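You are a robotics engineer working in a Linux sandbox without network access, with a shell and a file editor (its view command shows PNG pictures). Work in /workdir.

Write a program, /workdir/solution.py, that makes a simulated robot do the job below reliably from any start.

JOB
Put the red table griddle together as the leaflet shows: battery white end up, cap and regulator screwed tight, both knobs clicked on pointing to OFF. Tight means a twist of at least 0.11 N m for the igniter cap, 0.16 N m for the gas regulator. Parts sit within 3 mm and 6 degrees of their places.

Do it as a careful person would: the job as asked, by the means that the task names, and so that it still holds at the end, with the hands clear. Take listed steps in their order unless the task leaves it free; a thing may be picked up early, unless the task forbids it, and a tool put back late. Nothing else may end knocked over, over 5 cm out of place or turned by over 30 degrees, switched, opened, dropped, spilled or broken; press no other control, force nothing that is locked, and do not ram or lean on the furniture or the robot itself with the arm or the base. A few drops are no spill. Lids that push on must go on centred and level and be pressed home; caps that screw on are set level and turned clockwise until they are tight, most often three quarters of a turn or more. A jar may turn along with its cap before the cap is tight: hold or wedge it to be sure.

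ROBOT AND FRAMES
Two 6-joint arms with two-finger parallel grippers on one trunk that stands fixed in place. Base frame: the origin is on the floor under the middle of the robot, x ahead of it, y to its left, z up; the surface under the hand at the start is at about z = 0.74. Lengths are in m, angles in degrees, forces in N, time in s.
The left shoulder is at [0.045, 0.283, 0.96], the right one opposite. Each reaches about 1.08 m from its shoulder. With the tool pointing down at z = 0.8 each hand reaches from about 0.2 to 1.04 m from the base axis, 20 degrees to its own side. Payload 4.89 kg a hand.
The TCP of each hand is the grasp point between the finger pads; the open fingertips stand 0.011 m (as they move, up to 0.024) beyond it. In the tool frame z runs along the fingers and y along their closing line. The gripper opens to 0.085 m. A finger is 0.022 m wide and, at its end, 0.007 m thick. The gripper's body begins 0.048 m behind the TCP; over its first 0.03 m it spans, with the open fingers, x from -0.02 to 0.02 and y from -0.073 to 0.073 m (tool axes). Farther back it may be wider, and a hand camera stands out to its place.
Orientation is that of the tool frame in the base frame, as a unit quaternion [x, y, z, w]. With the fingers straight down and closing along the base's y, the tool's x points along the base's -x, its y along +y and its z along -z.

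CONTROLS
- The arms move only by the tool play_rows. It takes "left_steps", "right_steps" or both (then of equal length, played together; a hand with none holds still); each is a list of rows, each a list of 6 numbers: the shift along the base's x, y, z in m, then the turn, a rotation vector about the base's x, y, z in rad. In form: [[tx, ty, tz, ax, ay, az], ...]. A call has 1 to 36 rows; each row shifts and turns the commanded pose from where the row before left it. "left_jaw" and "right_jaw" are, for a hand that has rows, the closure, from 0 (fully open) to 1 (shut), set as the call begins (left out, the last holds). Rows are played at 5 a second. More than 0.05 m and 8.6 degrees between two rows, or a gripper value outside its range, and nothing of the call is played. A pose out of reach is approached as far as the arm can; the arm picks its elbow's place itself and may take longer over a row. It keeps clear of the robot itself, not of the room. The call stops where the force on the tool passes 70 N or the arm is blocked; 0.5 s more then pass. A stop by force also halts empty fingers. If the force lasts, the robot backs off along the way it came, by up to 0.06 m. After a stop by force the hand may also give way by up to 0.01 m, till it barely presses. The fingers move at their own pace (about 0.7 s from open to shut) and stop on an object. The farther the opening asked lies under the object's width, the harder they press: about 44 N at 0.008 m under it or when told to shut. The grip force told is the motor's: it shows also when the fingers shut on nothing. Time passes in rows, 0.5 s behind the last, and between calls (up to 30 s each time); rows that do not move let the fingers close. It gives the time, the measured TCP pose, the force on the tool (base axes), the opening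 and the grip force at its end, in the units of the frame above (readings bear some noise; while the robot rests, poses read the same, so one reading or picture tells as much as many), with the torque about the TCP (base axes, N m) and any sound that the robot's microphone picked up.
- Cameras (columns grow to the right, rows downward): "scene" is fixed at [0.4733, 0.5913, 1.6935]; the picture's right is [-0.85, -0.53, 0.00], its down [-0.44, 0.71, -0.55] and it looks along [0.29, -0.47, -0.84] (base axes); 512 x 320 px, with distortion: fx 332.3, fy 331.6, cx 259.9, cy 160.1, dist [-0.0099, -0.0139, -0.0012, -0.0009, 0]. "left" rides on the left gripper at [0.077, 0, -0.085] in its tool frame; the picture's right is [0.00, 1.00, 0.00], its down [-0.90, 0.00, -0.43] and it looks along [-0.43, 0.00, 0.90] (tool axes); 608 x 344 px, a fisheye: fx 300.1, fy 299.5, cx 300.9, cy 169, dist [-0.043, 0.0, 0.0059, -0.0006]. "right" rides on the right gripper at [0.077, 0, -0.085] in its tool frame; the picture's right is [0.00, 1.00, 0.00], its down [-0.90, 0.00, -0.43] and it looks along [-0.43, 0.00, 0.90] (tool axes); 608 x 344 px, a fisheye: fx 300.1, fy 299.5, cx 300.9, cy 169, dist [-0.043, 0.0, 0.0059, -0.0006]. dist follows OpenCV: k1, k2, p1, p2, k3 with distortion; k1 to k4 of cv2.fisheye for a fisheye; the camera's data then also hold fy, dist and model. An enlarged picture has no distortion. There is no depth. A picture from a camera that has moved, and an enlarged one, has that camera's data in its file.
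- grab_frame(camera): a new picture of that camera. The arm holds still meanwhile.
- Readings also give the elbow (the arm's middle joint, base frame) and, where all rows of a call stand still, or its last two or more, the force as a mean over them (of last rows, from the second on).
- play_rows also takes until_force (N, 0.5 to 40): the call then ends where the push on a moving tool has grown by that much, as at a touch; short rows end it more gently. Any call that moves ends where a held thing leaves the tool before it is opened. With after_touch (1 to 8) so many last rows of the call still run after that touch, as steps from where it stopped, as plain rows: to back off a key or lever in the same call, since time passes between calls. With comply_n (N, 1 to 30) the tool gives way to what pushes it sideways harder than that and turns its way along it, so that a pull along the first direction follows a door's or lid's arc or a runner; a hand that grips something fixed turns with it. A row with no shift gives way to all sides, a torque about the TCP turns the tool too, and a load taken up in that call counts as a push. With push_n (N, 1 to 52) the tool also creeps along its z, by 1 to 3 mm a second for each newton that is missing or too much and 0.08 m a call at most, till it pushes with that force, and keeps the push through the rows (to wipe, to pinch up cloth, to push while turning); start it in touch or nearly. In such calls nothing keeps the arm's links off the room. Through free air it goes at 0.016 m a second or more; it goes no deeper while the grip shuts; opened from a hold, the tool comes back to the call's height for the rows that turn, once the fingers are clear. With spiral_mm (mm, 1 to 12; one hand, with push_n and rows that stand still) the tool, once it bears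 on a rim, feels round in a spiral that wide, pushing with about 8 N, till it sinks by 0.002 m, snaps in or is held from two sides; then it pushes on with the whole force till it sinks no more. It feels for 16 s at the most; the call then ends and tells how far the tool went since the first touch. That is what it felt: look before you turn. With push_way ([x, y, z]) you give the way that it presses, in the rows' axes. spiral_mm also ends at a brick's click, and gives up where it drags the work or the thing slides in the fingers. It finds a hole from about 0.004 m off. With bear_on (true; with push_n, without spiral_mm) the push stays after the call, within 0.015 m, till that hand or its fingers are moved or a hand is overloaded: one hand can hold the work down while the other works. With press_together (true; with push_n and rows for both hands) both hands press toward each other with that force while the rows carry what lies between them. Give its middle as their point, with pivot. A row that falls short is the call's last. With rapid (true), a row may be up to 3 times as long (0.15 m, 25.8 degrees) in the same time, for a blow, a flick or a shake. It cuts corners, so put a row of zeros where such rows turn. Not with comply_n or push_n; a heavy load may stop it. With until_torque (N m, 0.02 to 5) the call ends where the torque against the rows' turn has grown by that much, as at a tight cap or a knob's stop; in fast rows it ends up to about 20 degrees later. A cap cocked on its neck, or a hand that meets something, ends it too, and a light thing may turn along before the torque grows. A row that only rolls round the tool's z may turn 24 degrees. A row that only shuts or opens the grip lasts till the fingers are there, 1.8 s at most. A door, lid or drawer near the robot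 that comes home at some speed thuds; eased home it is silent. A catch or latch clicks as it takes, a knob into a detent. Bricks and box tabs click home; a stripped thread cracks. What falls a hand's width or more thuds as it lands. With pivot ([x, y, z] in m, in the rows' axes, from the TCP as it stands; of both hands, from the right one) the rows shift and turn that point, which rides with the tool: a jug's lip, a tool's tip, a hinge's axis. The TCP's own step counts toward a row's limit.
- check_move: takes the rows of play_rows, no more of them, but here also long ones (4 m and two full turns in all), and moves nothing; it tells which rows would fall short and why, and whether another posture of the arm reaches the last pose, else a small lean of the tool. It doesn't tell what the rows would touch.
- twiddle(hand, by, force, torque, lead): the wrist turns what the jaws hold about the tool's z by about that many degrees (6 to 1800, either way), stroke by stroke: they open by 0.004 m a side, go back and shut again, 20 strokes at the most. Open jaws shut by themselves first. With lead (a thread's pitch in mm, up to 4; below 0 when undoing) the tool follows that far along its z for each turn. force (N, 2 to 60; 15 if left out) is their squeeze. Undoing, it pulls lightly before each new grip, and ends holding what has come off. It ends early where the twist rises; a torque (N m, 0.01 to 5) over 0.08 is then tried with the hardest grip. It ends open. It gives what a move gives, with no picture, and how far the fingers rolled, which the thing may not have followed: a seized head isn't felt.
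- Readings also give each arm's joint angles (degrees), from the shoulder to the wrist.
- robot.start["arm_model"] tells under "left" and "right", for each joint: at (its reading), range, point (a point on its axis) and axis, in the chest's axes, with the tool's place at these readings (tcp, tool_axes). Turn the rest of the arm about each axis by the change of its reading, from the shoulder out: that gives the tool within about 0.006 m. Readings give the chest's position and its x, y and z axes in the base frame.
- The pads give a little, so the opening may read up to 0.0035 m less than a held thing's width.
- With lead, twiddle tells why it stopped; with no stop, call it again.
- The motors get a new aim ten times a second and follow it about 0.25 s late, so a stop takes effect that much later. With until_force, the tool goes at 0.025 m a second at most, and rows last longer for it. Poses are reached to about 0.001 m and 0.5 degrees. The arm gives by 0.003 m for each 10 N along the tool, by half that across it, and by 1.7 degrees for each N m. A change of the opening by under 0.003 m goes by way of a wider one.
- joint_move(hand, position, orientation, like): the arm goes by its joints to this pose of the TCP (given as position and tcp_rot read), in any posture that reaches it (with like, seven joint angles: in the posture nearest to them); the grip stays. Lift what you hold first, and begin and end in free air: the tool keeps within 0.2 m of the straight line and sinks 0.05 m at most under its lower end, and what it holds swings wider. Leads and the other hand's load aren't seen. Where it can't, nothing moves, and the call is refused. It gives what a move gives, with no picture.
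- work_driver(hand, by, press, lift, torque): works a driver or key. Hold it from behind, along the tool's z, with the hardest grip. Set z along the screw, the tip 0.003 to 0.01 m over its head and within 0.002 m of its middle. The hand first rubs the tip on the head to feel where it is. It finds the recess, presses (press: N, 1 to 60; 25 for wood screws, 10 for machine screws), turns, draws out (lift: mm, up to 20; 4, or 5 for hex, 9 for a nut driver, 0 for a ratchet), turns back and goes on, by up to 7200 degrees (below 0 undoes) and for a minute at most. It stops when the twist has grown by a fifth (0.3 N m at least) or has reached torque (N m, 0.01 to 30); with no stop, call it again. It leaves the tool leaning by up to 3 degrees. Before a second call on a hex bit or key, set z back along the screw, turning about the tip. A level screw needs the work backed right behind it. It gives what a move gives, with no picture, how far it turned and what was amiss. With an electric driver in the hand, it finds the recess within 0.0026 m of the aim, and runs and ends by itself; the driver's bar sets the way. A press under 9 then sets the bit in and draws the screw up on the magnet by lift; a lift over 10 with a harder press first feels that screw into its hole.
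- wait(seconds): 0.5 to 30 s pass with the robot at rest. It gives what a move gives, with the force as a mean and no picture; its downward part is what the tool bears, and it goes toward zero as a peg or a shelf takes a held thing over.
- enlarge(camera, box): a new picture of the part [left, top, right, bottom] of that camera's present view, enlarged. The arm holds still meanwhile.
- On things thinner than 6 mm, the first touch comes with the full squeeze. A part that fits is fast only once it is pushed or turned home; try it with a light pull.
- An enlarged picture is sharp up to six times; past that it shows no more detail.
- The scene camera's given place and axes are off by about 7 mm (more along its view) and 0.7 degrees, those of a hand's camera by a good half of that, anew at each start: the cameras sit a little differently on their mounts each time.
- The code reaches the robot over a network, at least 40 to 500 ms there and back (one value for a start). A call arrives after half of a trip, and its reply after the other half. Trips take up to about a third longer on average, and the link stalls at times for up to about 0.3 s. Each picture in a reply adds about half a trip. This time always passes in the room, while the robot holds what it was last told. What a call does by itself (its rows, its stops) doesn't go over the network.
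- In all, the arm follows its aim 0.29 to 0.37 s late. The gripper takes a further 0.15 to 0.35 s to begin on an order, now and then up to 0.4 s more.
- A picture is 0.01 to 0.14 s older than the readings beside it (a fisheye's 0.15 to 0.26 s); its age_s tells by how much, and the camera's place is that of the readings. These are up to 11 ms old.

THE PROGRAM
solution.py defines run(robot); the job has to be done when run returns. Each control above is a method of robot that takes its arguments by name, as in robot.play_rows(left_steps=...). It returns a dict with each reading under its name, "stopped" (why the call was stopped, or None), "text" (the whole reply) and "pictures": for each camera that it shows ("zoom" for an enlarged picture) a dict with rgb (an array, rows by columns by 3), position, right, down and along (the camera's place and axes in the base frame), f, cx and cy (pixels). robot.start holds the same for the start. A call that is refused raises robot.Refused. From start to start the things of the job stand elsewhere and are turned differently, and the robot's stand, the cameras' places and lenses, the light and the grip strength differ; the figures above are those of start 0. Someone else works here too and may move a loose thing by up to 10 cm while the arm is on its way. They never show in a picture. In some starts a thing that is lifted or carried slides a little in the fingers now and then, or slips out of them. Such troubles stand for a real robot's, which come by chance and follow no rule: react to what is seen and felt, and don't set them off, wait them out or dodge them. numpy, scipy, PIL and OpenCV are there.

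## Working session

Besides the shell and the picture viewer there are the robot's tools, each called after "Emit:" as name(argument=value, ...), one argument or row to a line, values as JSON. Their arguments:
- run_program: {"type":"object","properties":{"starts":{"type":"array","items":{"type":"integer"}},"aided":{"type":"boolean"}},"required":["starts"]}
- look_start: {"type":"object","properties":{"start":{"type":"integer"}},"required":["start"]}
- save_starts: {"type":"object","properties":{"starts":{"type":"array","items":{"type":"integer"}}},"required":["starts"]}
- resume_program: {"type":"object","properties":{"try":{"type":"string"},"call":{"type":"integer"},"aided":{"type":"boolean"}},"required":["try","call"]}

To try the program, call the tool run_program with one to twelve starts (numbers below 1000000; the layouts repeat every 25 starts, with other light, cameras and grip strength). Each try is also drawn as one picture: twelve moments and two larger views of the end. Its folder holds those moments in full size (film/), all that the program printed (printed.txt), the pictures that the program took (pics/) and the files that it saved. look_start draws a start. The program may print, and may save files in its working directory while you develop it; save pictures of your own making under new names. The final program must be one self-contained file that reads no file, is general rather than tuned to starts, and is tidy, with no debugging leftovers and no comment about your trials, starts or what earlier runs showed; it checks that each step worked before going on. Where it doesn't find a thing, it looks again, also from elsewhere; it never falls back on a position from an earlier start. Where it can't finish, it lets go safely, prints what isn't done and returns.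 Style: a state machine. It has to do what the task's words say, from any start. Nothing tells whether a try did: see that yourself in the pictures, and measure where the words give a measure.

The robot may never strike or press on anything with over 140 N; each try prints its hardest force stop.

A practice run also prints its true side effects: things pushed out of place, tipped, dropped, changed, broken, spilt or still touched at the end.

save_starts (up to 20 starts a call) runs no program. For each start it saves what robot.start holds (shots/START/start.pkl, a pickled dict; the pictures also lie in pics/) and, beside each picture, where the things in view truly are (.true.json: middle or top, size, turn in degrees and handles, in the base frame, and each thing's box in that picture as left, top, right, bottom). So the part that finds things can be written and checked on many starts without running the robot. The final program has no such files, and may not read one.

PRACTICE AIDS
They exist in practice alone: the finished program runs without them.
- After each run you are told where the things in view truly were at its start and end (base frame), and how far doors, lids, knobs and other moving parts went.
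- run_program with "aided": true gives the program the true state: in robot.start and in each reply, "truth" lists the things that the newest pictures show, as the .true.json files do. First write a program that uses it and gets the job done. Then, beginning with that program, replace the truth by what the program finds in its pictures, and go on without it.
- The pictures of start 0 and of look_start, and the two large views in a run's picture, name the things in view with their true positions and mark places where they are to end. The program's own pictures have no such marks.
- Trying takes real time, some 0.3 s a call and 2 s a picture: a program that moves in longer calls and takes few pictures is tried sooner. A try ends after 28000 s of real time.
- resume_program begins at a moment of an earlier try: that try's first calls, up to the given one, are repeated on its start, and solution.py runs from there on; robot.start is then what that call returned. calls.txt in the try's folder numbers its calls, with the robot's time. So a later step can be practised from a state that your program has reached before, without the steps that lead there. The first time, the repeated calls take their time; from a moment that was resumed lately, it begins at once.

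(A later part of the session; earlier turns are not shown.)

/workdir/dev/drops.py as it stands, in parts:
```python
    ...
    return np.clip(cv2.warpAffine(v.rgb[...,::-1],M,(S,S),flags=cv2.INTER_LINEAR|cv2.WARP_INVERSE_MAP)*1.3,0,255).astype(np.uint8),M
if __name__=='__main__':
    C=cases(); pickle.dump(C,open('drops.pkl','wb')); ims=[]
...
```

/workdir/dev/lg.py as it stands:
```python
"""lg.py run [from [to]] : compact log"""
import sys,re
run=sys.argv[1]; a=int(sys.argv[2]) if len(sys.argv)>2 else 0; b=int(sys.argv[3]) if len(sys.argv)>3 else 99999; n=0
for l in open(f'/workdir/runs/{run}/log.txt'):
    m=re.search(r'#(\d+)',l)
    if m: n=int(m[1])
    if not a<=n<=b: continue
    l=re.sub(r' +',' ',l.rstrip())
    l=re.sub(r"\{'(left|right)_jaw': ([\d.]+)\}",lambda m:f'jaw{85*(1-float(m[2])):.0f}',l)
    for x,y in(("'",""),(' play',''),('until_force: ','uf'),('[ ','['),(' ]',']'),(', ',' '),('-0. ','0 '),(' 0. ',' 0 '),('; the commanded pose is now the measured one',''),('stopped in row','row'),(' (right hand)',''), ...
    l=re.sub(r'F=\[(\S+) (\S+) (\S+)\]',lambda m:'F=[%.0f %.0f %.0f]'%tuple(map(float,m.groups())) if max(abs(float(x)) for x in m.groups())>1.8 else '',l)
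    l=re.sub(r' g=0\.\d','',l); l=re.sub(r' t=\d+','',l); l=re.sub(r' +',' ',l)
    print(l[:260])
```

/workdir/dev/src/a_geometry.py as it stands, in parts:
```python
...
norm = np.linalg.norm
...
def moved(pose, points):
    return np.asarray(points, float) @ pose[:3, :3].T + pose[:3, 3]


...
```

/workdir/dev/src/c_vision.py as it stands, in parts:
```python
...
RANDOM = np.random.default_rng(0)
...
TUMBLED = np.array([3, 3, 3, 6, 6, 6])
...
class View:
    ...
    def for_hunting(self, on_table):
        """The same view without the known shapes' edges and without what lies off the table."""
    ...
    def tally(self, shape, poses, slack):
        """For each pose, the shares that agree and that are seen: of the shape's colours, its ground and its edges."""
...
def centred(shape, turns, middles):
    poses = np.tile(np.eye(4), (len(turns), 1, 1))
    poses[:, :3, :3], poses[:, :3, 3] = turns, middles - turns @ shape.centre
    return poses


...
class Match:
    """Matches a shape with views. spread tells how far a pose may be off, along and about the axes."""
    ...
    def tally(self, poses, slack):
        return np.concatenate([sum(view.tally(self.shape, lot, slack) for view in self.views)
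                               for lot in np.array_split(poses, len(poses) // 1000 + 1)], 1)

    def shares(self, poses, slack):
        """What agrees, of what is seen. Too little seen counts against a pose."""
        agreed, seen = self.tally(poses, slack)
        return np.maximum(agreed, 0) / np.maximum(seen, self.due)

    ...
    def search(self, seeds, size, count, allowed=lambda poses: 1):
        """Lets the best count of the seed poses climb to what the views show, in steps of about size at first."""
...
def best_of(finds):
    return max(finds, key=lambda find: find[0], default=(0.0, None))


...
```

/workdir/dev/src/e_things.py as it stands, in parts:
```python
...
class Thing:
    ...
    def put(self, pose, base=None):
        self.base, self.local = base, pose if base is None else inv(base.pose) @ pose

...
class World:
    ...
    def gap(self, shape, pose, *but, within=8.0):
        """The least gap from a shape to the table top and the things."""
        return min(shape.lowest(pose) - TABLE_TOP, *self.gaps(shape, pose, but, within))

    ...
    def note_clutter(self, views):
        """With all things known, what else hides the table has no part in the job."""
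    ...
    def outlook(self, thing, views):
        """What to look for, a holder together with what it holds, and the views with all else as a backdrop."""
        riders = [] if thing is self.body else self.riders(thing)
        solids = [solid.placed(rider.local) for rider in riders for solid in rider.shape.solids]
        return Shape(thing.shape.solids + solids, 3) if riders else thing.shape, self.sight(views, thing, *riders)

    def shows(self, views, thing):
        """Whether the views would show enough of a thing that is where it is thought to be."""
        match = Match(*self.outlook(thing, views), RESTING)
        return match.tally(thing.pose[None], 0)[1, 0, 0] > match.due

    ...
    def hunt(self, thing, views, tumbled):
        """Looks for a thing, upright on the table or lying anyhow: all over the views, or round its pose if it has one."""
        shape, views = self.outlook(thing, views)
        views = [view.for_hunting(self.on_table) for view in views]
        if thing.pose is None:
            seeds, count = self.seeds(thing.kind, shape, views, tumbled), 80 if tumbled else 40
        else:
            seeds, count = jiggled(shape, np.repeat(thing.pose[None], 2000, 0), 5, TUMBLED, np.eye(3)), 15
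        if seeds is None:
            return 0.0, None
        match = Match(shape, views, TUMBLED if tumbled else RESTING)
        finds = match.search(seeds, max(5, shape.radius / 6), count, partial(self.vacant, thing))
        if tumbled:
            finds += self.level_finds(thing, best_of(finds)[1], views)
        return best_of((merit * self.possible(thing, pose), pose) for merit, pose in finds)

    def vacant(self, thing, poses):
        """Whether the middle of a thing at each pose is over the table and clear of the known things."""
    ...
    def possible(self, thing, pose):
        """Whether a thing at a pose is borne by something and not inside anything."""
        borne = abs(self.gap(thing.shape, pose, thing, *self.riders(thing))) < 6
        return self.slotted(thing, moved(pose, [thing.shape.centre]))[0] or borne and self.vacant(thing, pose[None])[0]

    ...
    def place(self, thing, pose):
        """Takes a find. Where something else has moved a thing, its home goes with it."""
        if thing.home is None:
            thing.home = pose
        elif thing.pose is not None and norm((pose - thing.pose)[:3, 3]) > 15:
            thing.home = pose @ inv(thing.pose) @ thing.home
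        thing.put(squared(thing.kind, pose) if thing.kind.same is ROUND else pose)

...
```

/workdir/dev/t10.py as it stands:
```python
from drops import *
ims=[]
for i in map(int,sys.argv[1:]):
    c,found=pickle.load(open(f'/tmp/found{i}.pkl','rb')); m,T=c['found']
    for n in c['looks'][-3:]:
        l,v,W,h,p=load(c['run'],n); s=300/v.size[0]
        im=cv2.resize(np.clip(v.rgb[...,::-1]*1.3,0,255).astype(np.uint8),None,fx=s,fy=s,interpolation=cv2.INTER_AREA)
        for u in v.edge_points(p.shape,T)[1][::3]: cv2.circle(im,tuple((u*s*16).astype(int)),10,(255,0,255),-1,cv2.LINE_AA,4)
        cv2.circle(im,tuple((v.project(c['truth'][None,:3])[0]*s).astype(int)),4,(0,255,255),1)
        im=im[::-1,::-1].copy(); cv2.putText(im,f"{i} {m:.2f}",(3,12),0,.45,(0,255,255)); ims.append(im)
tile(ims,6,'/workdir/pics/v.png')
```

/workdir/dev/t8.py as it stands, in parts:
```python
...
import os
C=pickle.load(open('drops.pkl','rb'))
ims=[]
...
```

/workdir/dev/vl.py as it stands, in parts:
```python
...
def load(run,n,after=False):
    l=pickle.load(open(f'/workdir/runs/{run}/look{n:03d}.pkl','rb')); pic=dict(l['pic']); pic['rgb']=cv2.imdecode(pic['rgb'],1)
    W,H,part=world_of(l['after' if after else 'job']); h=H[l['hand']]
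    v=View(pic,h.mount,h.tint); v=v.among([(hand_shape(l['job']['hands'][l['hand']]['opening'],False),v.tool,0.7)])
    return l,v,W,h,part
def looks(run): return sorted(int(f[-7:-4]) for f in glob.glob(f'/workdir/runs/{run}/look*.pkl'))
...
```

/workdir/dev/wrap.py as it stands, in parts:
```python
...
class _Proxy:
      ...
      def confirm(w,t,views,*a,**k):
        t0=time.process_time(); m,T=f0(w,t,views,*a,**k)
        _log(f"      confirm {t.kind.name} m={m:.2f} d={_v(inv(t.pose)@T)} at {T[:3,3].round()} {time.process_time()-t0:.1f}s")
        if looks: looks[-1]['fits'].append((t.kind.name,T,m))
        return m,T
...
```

View /workdir/pics/v.png

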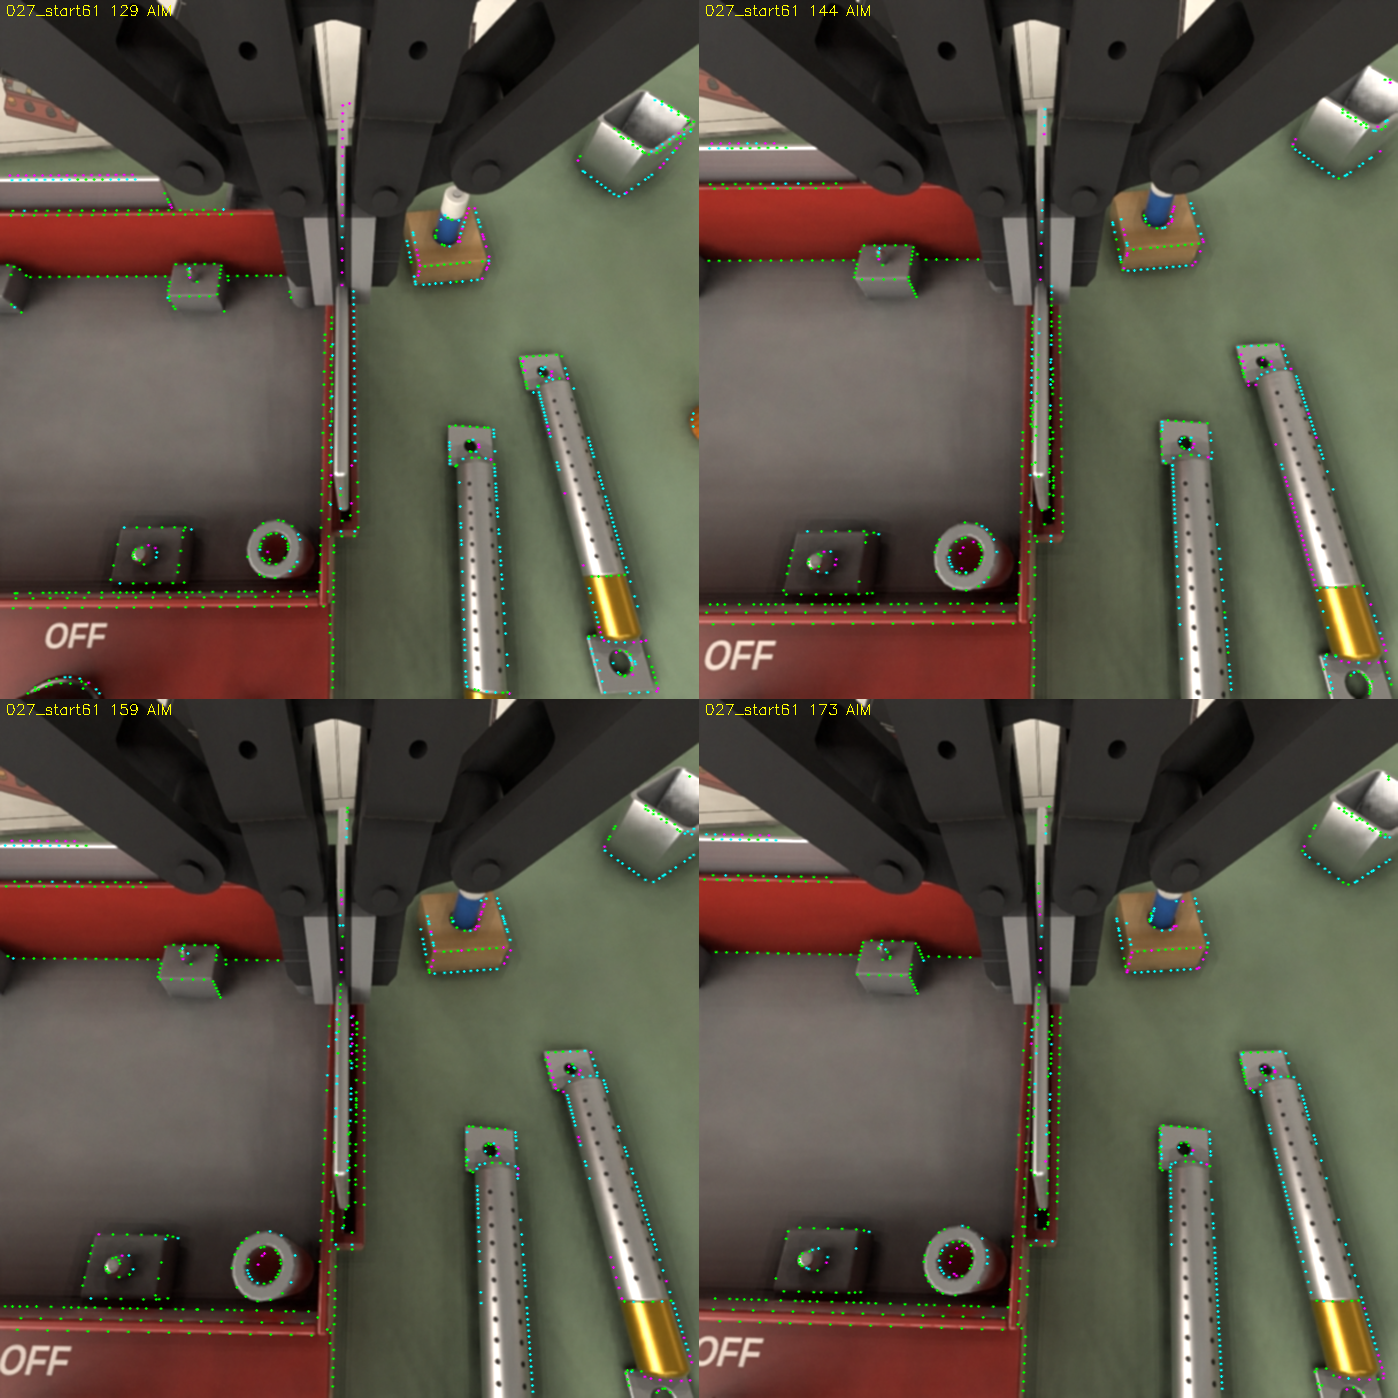

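```bash
cd /workdir/dev; cat /tmp/gs.py; python /tmp/gs.py guard 026; python /tmp/gs.py guard 025; python /tmp/gs.py guard 027; tail -n 8 t8a.txt t8b.txt
```

```text
import re,sys,glob,pickle,subprocess
key=sys.argv[1]
for run in sorted(r for p in sys.argv[2:] for r in glob.glob(f'/workdir/runs/{p}*')):
    L=open(run+'/log.txt').read().split('\n'); st=None; out=[]
    for l in L:
        m=re.match(r'([A-Z_]+) #(\d+) (.*)',l)
        if m:
            st=(m[1],int(m[2]),m[3])
            if key in st[2] and st[0]=='AIM':
                try:
                    lk=pickle.load(open(f'{run}/look{st[1]+1:03d}.pkl','rb')); P=lk['job']['hands'][lk['hand']]['reading'][:3,3]/1000
                    c=min((t for t in lk['truth'] if key.split()[-1] in t['name']),key=lambda t:sum((a-b)**2 for a,b in zip(t['centre'],P)))
                    out.append(f"\n  #{st[1]} {st[2].split()[0]} tilt{c['tilt']}")
                except Exception as e: out.append(f"\n  #{st[1]} ?")
            if key in st[2] and st[0] in('RETRY','INSPECT','RECOVER'): out.append(st[0])
            continue
        if not st or key not in st[2]: continue
        if st[0]=='AIM' and 'confirm' in l and key in l: out.append(re.sub(r' +',' ',re.search(r'm=.*?\]',l)[0]))
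        if st[0]=='SEAT':
            z=re.search(r'p=\[ *(\S+) +(\S+) +(\S+) *\]',l)
            if "'until_force': 4" in l: out.append(f"z{z[3]}"+('*' if 'changed by' in l else '')+' g'+re.search(r'g=(\d+)',l)[1])
            if 'push_n' in l: out.append(f"feel z{z[3]} "+(re.search(r'touch: (\[.*?\])',l) or ['',''])[1])
        if st[0]=='CHECK' and 'confirm' in l and key in l: out.append('chk '+re.sub(r' +',' ',re.search(r'm=.*?\]',l)[0]))
    print(run[14:],*out)
026_start50 
  #197 long tilt1 m=0.84 d=[-0.2 0.8 0.1 0.3 0.3 -0.1] z835.6* g21 chk m=0.89 d=[-0.1 -0. 0.1 0. 2.7 0. ] 
  #217 short tilt1 m=0.93 d=[-0.1 -0.5 0.2 0.1 0.2 -0.1] z836.5* g21 chk m=0.76 d=[-0.1 -0.5 0.1 0.3 -0.4 0.3] 
  #236 short tilt2 m=0.88 d=[-0.1 -0.8 0.1 0. 0.3 -0.1] z855.8* g21 feel z846.1 [-0.0022, -0.0005, -0.0083] RETRY 
  #246 short tilt11 m=0.90 d=[ 0.1 -1.4 -0.9 -0.1 -0.2 -0. ] z848.* g20 feel z845.1 [-0.002, -0.0012, -0.0016] chk m=0.80 d=[ 0.5 -0.1 0. -0.1 -1.6 -0.6]
026_start51
026_start52 
  #210 long tilt1 m=0.91 d=[-0. -0.8 0.4 -0.9 0. 0. ] z839.3* g40 chk m=0.89 d=[ 0.2 -0.1 0. 0.2 -0.9 0. ] 
  #230 short tilt0 m=0.94 d=[-0. -1.2 0.1 -0.3 0.1 -0. ] z838.6* g39 chk m=0.74 d=[ 0.1 0.5 -0. 0.9 1. -0.1] 
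  #261 short tilt1 m=0.94 d=[-0. -1.6 0.4 0.1 0.1 0. ] z838.8* g39 chk m=0.95 d=[ 0.3 0.5 -0. -0. 0.1 -0. ]
026_start53 
  #204 long tilt1 m=0.95 d=[ 0. -0.4 -0.3 0.4 -0. -0. ] z837.2* g34 chk m=0.93 d=[0.2 0.9 0. 0.3 0.1 0.1] 
  #223 short tilt0 m=0.90 d=[-0. 1.3 0.1 -0.1 0.1 -0. ] z837.2* g34 chk m=0.93 d=[ 0.1 0.3 -0. 0.4 0. 0.1] 
  #255 short tilt3 m=0.93 d=[-0.1 -1.6 0.2 -0.1 0.1 0. ] z839.9* g34 chk m=0.96 d=[ 0.3 -0. 0. 0.4 0.1 0.1]
026_start55 
  #162 long tilt0 m=0.84 d=[ 0.2 -0.4 -1.1 -0.3 -0.4 0.1] z838.6* g28 chk m=0.89 d=[-0.4 0.5 -0. 0. 2.5 -0.1] 
  #179 short tilt0 m=0.85 d=[ 0.2 0.3 0.1 -0. -0.3 0.1] z837.5* g27 chk m=0.90 d=[ 0.1 0.1 0. 2. 0.2 -0. ] 
  #206 short tilt0 m=0.87 d=[ 0.2 0.3 -0.1 -0.1 -0.2 0.1] z838.3* g28 chk m=0.77 d=[-0.2 0.4 -0. 0.1 -0. 0.2]
026_start58 RECOVER 
  #211 long tilt0 m=0.93 d=[-0. -0.5 0.3 -0.9 0.1 0. ] z838.1* g25 chk m=0.72 d=[ 0. 0.3 0. -0.1 1. 0.1] 
  #229 short tilt2 m=0.79 d=[-0.1 1.9 -1.9 -0.6 0.2 0.1] z838.4* g25 chk m=0.76 d=[ 0.5 0.4 -0. 0.1 -1.3 -0.2] 
  #260 short tilt0 m=0.96 d=[-0. -0.3 0.2 -0.1 0.1 -0. ] z837.9* g24 chk m=0.79 d=[ 0. -0.1 0. 0.2 0. 0. ]
026_start59 
  #180 long tilt1 m=0.85 d=[-0.1 0.7 0.2 0.5 0.3 -0.2] z837.9* g17 chk m=0.93 d=[ 0.2 0.1 -0. -0.1 1.8 0.2] RECOVER 
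  #210 short tilt0 m=0.80 d=[-0. -0.3 -0.1 -0.4 0. -0. ] z838.9* g18 chk m=0.85 d=[-0.1 0.4 -0. 0.2 0.8 -0. ] 
  #230 short tilt1 m=0.89 d=[-0.2 0.5 0. 0.2 0.4 0. ] z837.7* g18 chk m=0.94 d=[ 1.4 0.5 -0.1 -0. 1.1 0.1]
026_start61 
  #244 long tilt1 m=0.93 d=[ 0.1 -0. 0.2 -0.1 -0.1 0. ] z838.2* g32 chk m=0.74 d=[-0.1 0.7 -0. -0.1 -0. 0.1] 
  #264 short tilt0 m=0.87 d=[ 0.2 -0.2 -0. 0.1 -0.3 0.1] z838.5* g32 chk m=0.92 d=[ 0.1 -0.1 0. 2.9 -3.2 -0.1] 
  #294 short tilt1 m=0.95 d=[0.1 0.7 0.1 0.5 0. 0.1] z837.6* g31 chk m=0.96 d=[-0.4 0.3 -0. -0.4 3.1 0. ]
025_start10
025_start11
025_start27
025_start28
025_start4
025_start5
025_start8
025_start9
027_start51 
  #101 long tilt0 m=0.95 d=[ 0. 0.3 0.3 -0.3 0. -0.1] chk m=0.92 d=[ 0. -0. -0.1 0. 0. 0.3] 
  #119 short tilt0 m=0.94 d=[ 0. -0.1 0. -0.5 0. -0.1] feel z853.3  feel z850.6  feel z847.4  feel z843.6  chk m=0.94 d=[-0.1 0.7 -0.1 0. 0.2 0.2] 
  #150 short tilt0 m=0.94 d=[-0.1 -1.1 0.1 -0.6 0.2 -0.1] chk m=0.92 d=[ 0.2 0. 0. -0. 0.4 0. ]
027_start54 
  #79 long tilt0 m=0.90 d=[-0.1 0.4 -0.1 0.2 0.1 -0. ] chk m=0.80 d=[ 0.1 -0.4 -0. 0. -0.4 0. ] 
  #95 short tilt1 m=0.92 d=[-0. -0.3 -1.6 0.1 -0. -0. ] feel z862.9  feel z862.6  feel z862.4  feel z862.2  feel z861.7  feel z861.9  feel z861.3  feel z860.6  feel z860.9  RETRY 
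  #113 short tilt3 m=0.74 d=[0. 2.1 0.4 0.3 0.1 0.5] feel z860.7  feel z860.5  feel z860.6  feel z860.3  feel z859.8  feel z860.2  feel z859.7  feel z859.3  feel z859.7  RETRY 
  #127 short tilt4 m=0.88 d=[-0.2 -0.4 -6.8 0.2 0.6 -0.1] feel z858.9  feel z858.9  feel z858.7  feel z858.2  feel z857.8  feel z858.3  feel z857.6  feel z857.1  feel z857.3  RETRY 
  #142 short tilt6 m=0.88 d=[-0. 1. -1.8 0. 0.2 -0.1] feel z856.7  feel z856.7  feel z856.8  feel z856.3  chk m=0.93 d=[ 1. -4.3 10.6 -10.2 0.8 -0.4] INSPECT RECOVER RECOVER RECOVER RECOVER RECOVER RECOVER RECOVER
027_start57 
  #86 long tilt0 m=0.85 d=[-0.1 -0. 0. -0.3 0.2 0. ] chk m=0.92 d=[ 0.1 -0. -0. 0. 0.2 0.2] 
  #107 short tilt1 m=0.85 d=[-0.2 -0.4 -0.4 -0.3 0.3 -0. ] feel z856.8  feel z853.  feel z849.4  feel z847.3  feel z843.3  chk m=0.88 d=[-0. -0.3 -0. 0. 0. 0.1] 
  #133 short tilt0 m=0.89 d=[ 0. 0.2 -0.1 -0.2 0.1 0.1] chk m=0.92 d=[-0.4 0.5 -0. 0. 3.2 0.1]
027_start61 
  #111 long tilt0 m=0.84 d=[ 0.3 0. -0. -0. -0.3 0. ] chk m=0.92 d=[ 0.2 -0.7 -0.1 0. -0.6 0. ] 
  #128 short tilt1 m=0.93 d=[ 0.1 -0.6 0.1 -0.5 -0. 0.1] feel z859.9  feel z860.  feel z859.8  feel z859.7  feel z859.8  feel z858.  feel z858.  feel z857.8  feel z855.  RETRY 
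  #143 short tilt0 m=0.78 d=[-0.1 -2.1 0. 0.3 0.1 -1. ] feel z859.9  feel z859.8  feel z859.8  feel z859.7  feel z859.8  feel z859.6  feel z860.  feel z859.6  feel z859.8  RETRY 
  #158 short tilt0 m=0.77 d=[-0. 0. 0. -0.1 -0. -0.5] feel z859.7  feel z859.5  feel z858.6  feel z858.1  feel z856.  feel z852.9  feel z852.  feel z850.1  feel z848.5  RETRY 
  #172 short tilt0 m=0.84 d=[ 0.1 -0.1 -0.2 -0.1 -0.2 -0.2] feel z859.8  feel z859.8  feel z859.4  feel z859.8  feel z859.6  feel z859.5  feel z860.  feel z859.7  feel z859.3  RETRY RECOVER RECOVER RECOVER RECOVER RECOVER RECOVER RECOVER
==> t8a.txt <==
31 1689 [1076. -118.  740.]
21 burner tube 0.00 0.92 [1. 1. 0.] up [0. 0. 1.] 33s
22 burner tube 0.00 0.93 [-1.  0.  0.] up [-0.  0.  1.] 5s
23 battery 0.00 0.92 [-1.  0.  0.] up [-1. -0. -0.] 35s
24 igniter cap 0.00 0.86 [-1.  0.  3.] up [ 0.  0. -1.] 25s
25 knob 0.00 1.01 [-1. -0.  1.] up [-0. -0. -1.] 18s
26 knob 0.00 0.94 [-2. -0.  1.] up [-0. -0. -1.] 17s
27 long guard 0.00 0.87 [1. 2. 1.] up [ 0.01 -0.    1.  ] 14s

==> t8b.txt <==
56 burner tube 0.00 0.74 [-1.  1. -0.] up [-0.45  0.    0.89] 82s
57 battery 0.00 0.97 [-1.  0.  0.] up [-1. -0.  0.] 22s
58 igniter cap 0.00 0.93 [-1.  1.  4.] up [-0.94  0.33  0.01] 29s
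59 gas regulator 0.00 0.45 [ 0. -1. 31.] up [ 0. -0.  1.] 59s
60 knob 0.00 0.89 [-1.  0.  0.] up [0. 0. 1.] 18s
61 knob 0.00 0.81 [-0.  2.  1.] up [-0.63 -0.78  0.02] 26s
62 long guard 0.00 0.86 [ 2. -0. -1.] up [-0.91 -0.01 -0.42] 14s
63 short guard 0.00 0.84 [ 0. -1. -1.] up [-1.    0.06  0.  ] 25s
```

```bash
cd /workdir/dev; python lg.py 027_start54 118 129 | cut -c1-200; python vl.py 027_start54 128 143 161 163 165 176 178 180 184 -s 0.83
```

```text
 #118 l n=4 {push_n: 2.5 } p=[801. -67.2 860.7] F=[0 1 2] w=3.4 g=19.9
 #119 l n=4 {push_n: 2.5 } p=[800.2 -67.6 860.5] F=[0 1 3] w=3.4 g=19.9
 #120 l n=4 {push_n: 2.5 } p=[802.9 -67.4 860.6] w=3.4 g=20.5
 #121 l n=4 {push_n: 2.5 } p=[799.8 -66.6 860.3] w=3.0 g=19.6
 #122 l n=4 {push_n: 2.5 } p=[799.2 -68. 859.8] F=[0 2 3] w=3.4 g=19.6
 #123 l n=4 {push_n: 2.5 } p=[803.4 -67.7 860.2] F=[-1 1 2] w=3.4 g=20.3
 #124 l n=4 {push_n: 2.5 } p=[799. -66.6 859.7] w=3.0 g=19.8
 #125 l n=4 {push_n: 2.5 } p=[799.1 -68.4 859.3] F=[-2 2 2] w=3.3 g=20.4
 #126 l n=4 {push_n: 2.5 } p=[804.8 -67.1 859.7] F=[-2 0 1] w=3.3 g=20.5
RETRY #126 short guard
 #127 l n=3 p=[804.9 -66.7 879.5] w=2.9 g=20.4
AIM #127 short guard
 #128 look l
 confirm body m=0.93 d=[0.1 -0.2 -0.1 0 0. 0.] at [790. 79. 740.] 0.3s
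 confirm short guard m=0.88 d=[-0.2 -0.4 -6.8 0.2 0.6 -0.1] at [803. -66. 807.] 0.2s
SEAT #128 short guard
 #129 l n=1 p=[799.8 -65.5 878.9] w=2.9 g=20.0
```

View /workdir/pics/v.png

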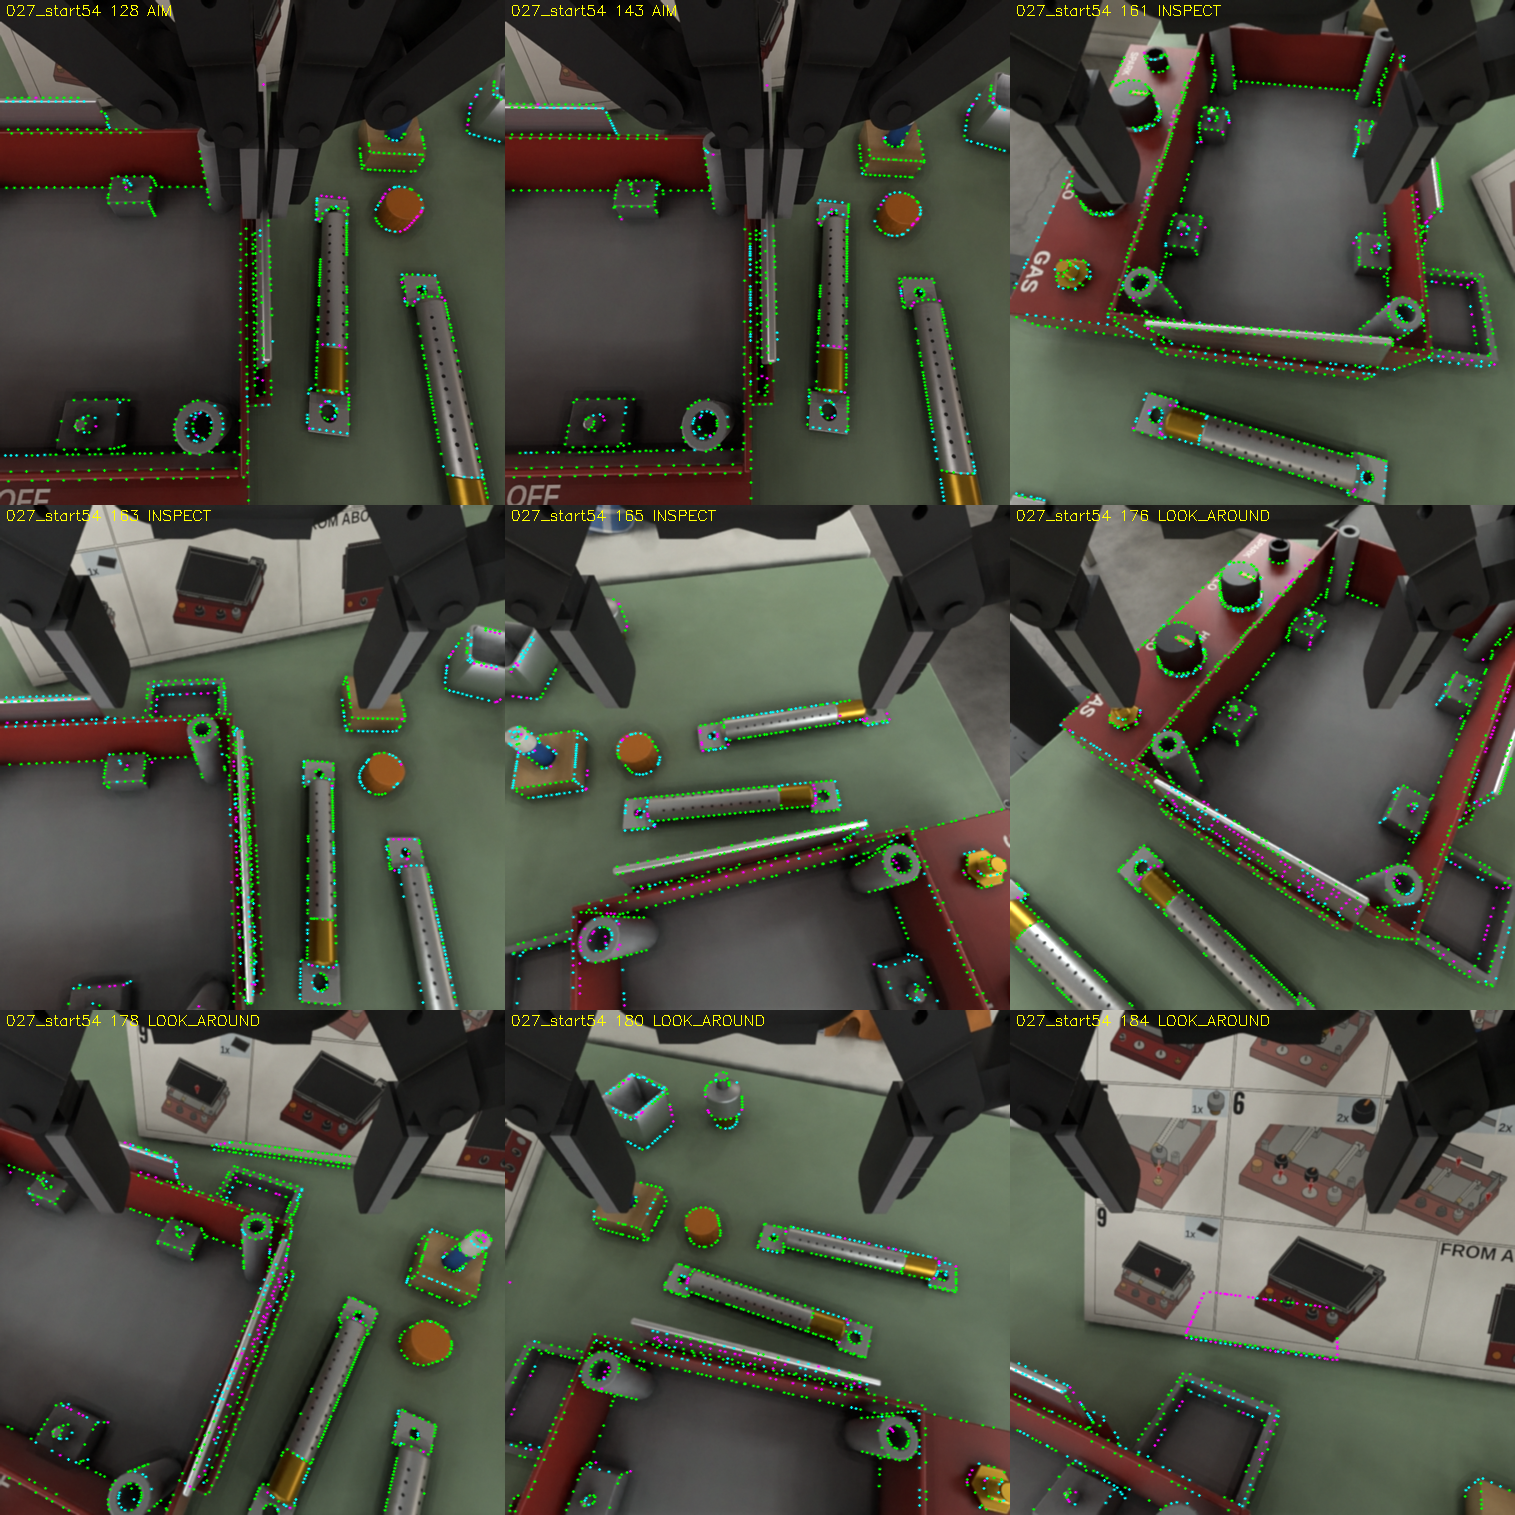

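```bash
cd /workdir/dev; sleep 100; tail -n 7 t8a.txt; tail -n 3 t8b.txt; python t10.py 3 11 37 53 44 59 28 64
```

```text
27 long guard 0.00 0.87 [1. 2. 1.] up [ 0.01 -0.    1.  ] 14s
28 short guard 0.00 0.70 [-113.   71.  -18.] up [-0.97  0.18 -0.14] 39s
29 short guard 0.00 1.01 [ 1. -0.  1.] up [-1. -0. -0.] 13s
30 drip cup 0.00 0.93 [-1.  1. -1.] up [-0. -0.  1.] 23s
31 cooking plate 0.00 0.91 [ 1.  1. -0.] up [ 0.   -0.01  1.  ] 48s
33 930 [ 580. -154.  740.]
32 burner tube 0.00 0.81 [ 1. -1. -0.] up [0. 0. 1.] 51s
64 short guard 0.00 0.80 [-145.   93.   -9.] up [-0.97  0.08  0.22] 27s
65 drip cup 0.00 0.92 [-1.  1.  1.] up [0.01 0.02 1.  ] 22s
66 cooking plate 0.00 0.87 [ 1. -1. -0.] up [-0. -0.  1.] 44s
```

View /workdir/pics/v.png

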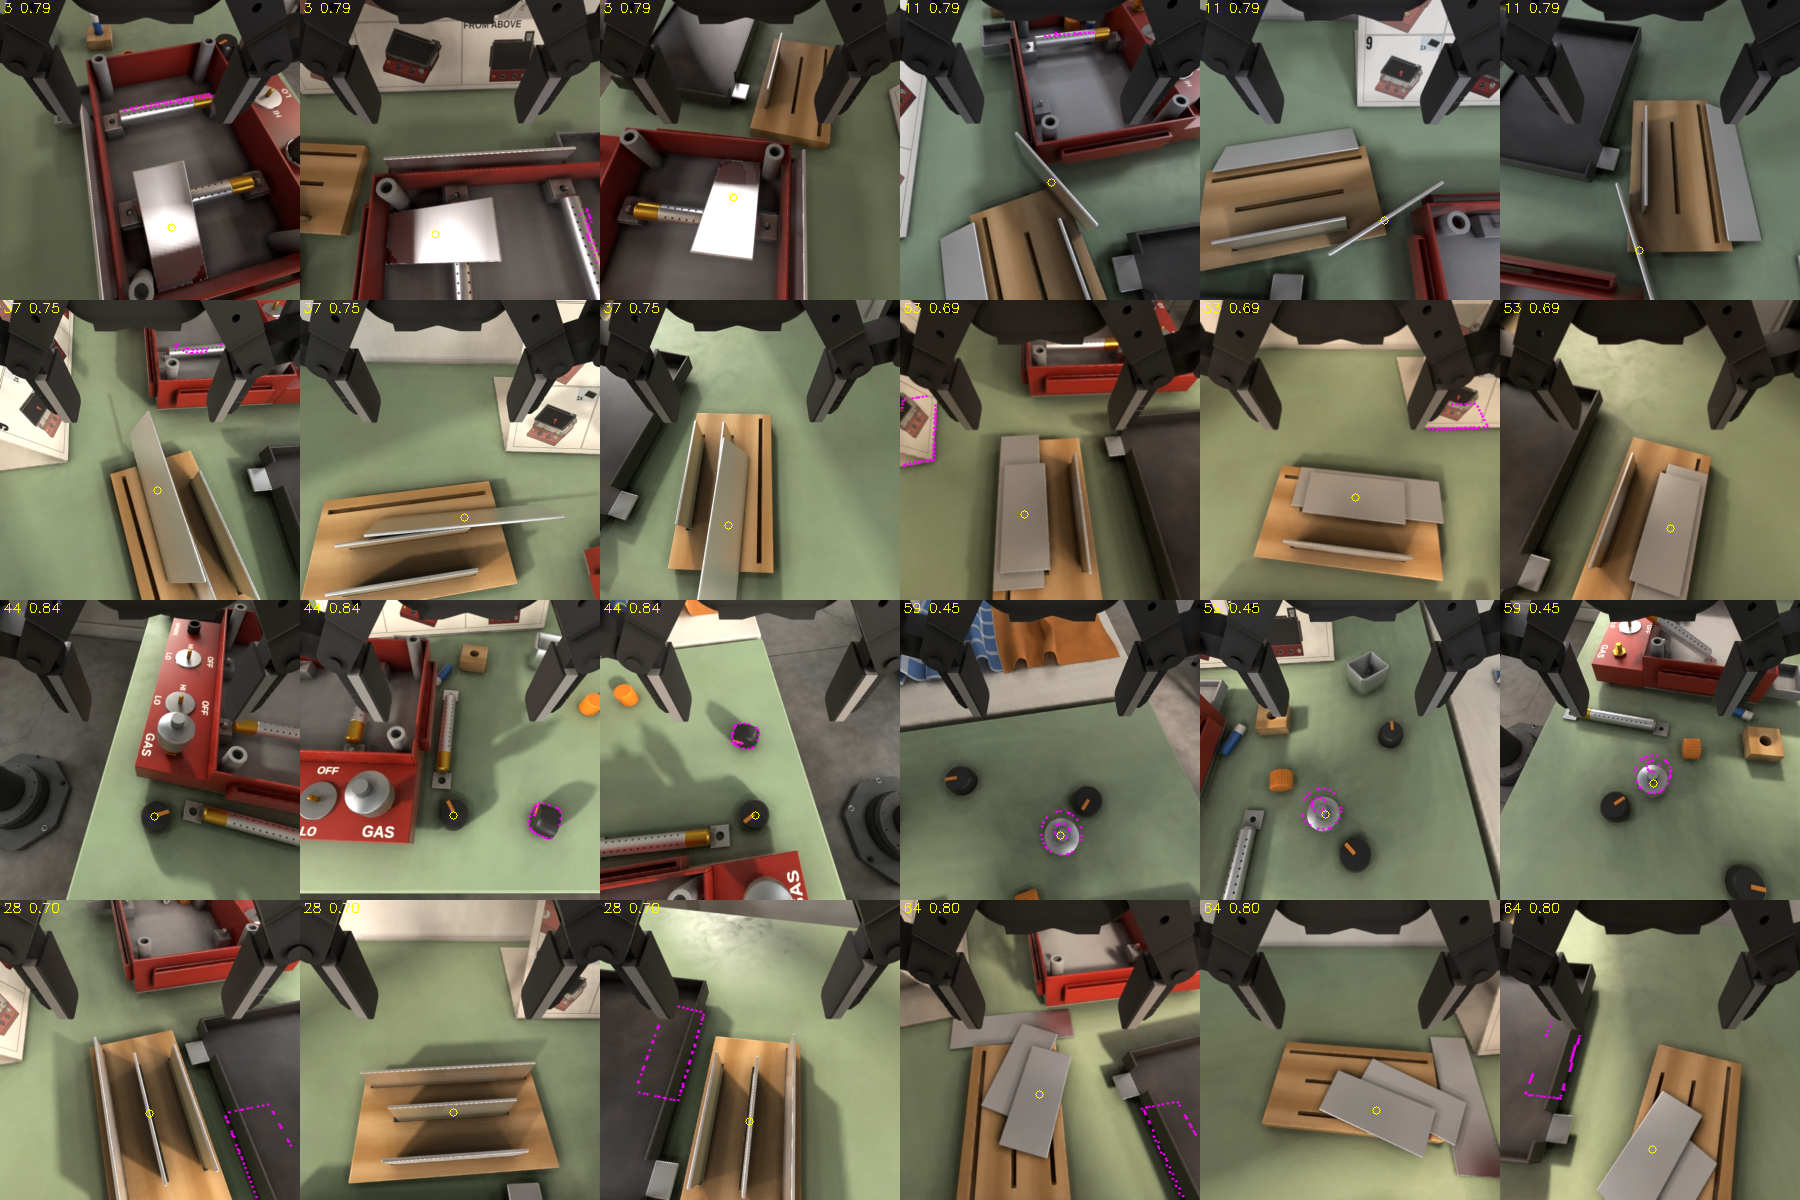

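```bash
cd /workdir/dev; pkill -f t8.py; cat > t21.py <<'E'
"""guard cases: world, views, true pose -> /tmp/guards.pkl"""
from drops import *
import os
C=pickle.load(open('drops.pkl','rb'))
def case(i):
    if isinstance(i,tuple):
        run,ns,k,truth=i; L=[load(run,n) for n in ns]; l,_,W,h,_=load(run,ns[-1],True); p=W.parts[k]; views=[x[1] for x in L]; p.put(None); return W,p,views,np.array(truth,float)
    c=C[i]; R=c['run']; L=[load(R,n,True) for n in looks(R)[:5]]; W0=L[-1][2]; W0.note_clutter([x[1] for x in L])
    L=[load(R,n) for n in c['looks'][-3:]]; l,_,W,h,p=load(R,c['looks'][-1],True); W.clutter=W0.clutter
    for j in range(i):
        if C[j]['run']==R:
            for f in (f'/tmp/good{j}.pkl',):
                if os.path.exists(f):
                    for k,T in pickle.load(open(f,'rb')).items(): W.things[k].put(T)
    views=[x[1] for x in L]
    [W.place(t,W.confirm(t,views)[1]) for t in (W.body,W.block,W.parts[-1]) if t.pose is not None and t.base is None and W.shows(views,t)]
    p.put(None); W.surveyed=True
    return W,p,views,c['truth'][:3]
G=[i for i,c in enumerate(C) if 'guard' in c['name']]+[('027_start54',[176,178,180],8,[800,-64,811]),('027_start61',[192,194,196],8,[916,386,772])]
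if __name__=='__main__':
  ims=[]
  for n,i in enumerate(G):
    if n%2!=int(sys.argv[1]): continue
    W,p,views,truth=case(i); shape,vs=W.outlook(p,views); vs=[v.for_hunting(W.on_table) for v in vs]; M=Match(shape,vs,TUMBLED)
    seeds=centred(shape,Rotation.random(20000,random_state=1).as_matrix(),truth+RANDOM.normal(0,1,(20000,3)))
    m,T=best_of((m*(norm(moved(T,shape.centre)-truth)<7),T) for m,T in M.search(seeds,5,30,lambda P:norm(P[:,:3]@np.r_[shape.centre,1]-truth,axis=1)<5))
    pickle.dump(T,open(f'/tmp/true_guard{n}.pkl','wb'))
    print(n,i if not isinstance(i,tuple) else i[0],f'{m:.2f}',M.shares(T[None],0)[0].round(2),M.tally(T[None],0)[1,0].round(1),'possible',W.possible(p,T),W.vacant(p,T[None]),round(W.gap(shape,T,p),1),T[2,:3].round(2),flush=True)
E
(OMP_NUM_THREADS=1 python t21.py 0 > /tmp/a.txt 2>&1 &) ; OMP_NUM_THREADS=1 python t21.py 1 > /tmp/b.txt 2>&1; sleep 8; cat /tmp/a.txt /tmp/b.txt | sort -n
```

```text
0 3 0.80 [0.79 0.92 0.61] [3.  2.5 3. ] possible True [ True] -1.5 [-0.87  0.5  -0.02]
1 4 0.95 [0.93 0.95 0.92] [3.  2.8 2.8] possible True [ True] -0.6 [ 0.95 -0.21 -0.22]
2 10 0.91 [0.94 0.98 0.69] [2.8 2.6 2.7] possible True [ True] 1.2 [-0.88 -0.   -0.48]
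3 11 0.68 [0.55 0.94 0.76] [2.8 2.8 2.8] possible True [ True] 1.5 [ 0.  0. -1.]
4 16 0.91 [0.98 0.95 0.79] [3.  2.9 2.9] possible True [ True] -1.9 [ 0.9   0.01 -0.43]
5 17 0.99 [1.   0.97 0.88] [3.  2.9 3. ] possible True [ True] -0.4 [-1.    0.01  0.  ]
6 18 0.90 [0.95 0.91 0.72] [3.  2.3 2.8] possible True [ True] -0.2 [ 0.88 -0.06  0.47]
7 27 0.18 [0.15 0.81 0.14] [2.4 2.6 2.1] possible True [ True] -42.0 [-0.24  0.62  0.75]
8 28 0.28 [0.3  0.93 0.31] [2.6 2.1 2.4] possible True [ True] -9.3 [ 0.87  0.46 -0.19]
9 29 0.99 [1.   0.97 0.91] [3.  2.5 3. ] possible True [ True] -0.8 [ 1.   -0.01  0.01]
10 37 0.77 [0.7  0.99 0.72] [2.8 2.7 2.8] possible False [False] -1.4 [0.53 0.01 0.85]
11 45 0.75 [0.88 0.84 0.41] [2.6 2.5 1.8] possible True [ True] -1.0 [-0.84 -0.    0.54]
12 46 0.97 [0.99 0.97 0.9 ] [3. 3. 3.] possible True [ True] -1.8 [ 1.   -0.    0.03]
13 47 0.95 [0.95 0.95 0.88] [2.8 2.7 2.7] possible True [ True] -1.2 [-1.    0.   -0.02]
14 52 0.77 [0.87 0.79 0.45] [2.7 2.2 1.5] possible True [ True] -2.8 [ 0.82 -0.09  0.57]
15 53 0.73 [0.78 0.66 0.7 ] [1.6 2.6 2.6] possible False [False] -1.3 [-0.97  0.    0.26]
16 62 0.86 [0.93 0.99 0.65] [2.9 2.8 2.8] possible True [ True] -0.7 [-0.91 -0.   -0.42]
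17 63 0.84 [0.97 0.93 0.67] [2.9 2.9 3. ] possible True [ True] -1.4 [-1.    0.05  0.02]
18 64 0.72 [0.85 0.65 0.61] [2.9 2.8 2.7] possible False [False] -2.2 [ 0.99 -0.01  0.1 ]
19 027_start54 0.28 [0.5  0.9  0.11] [3.  2.9 3. ] possible True [ True] -1.1 [-0.6  -0.46 -0.65]
```

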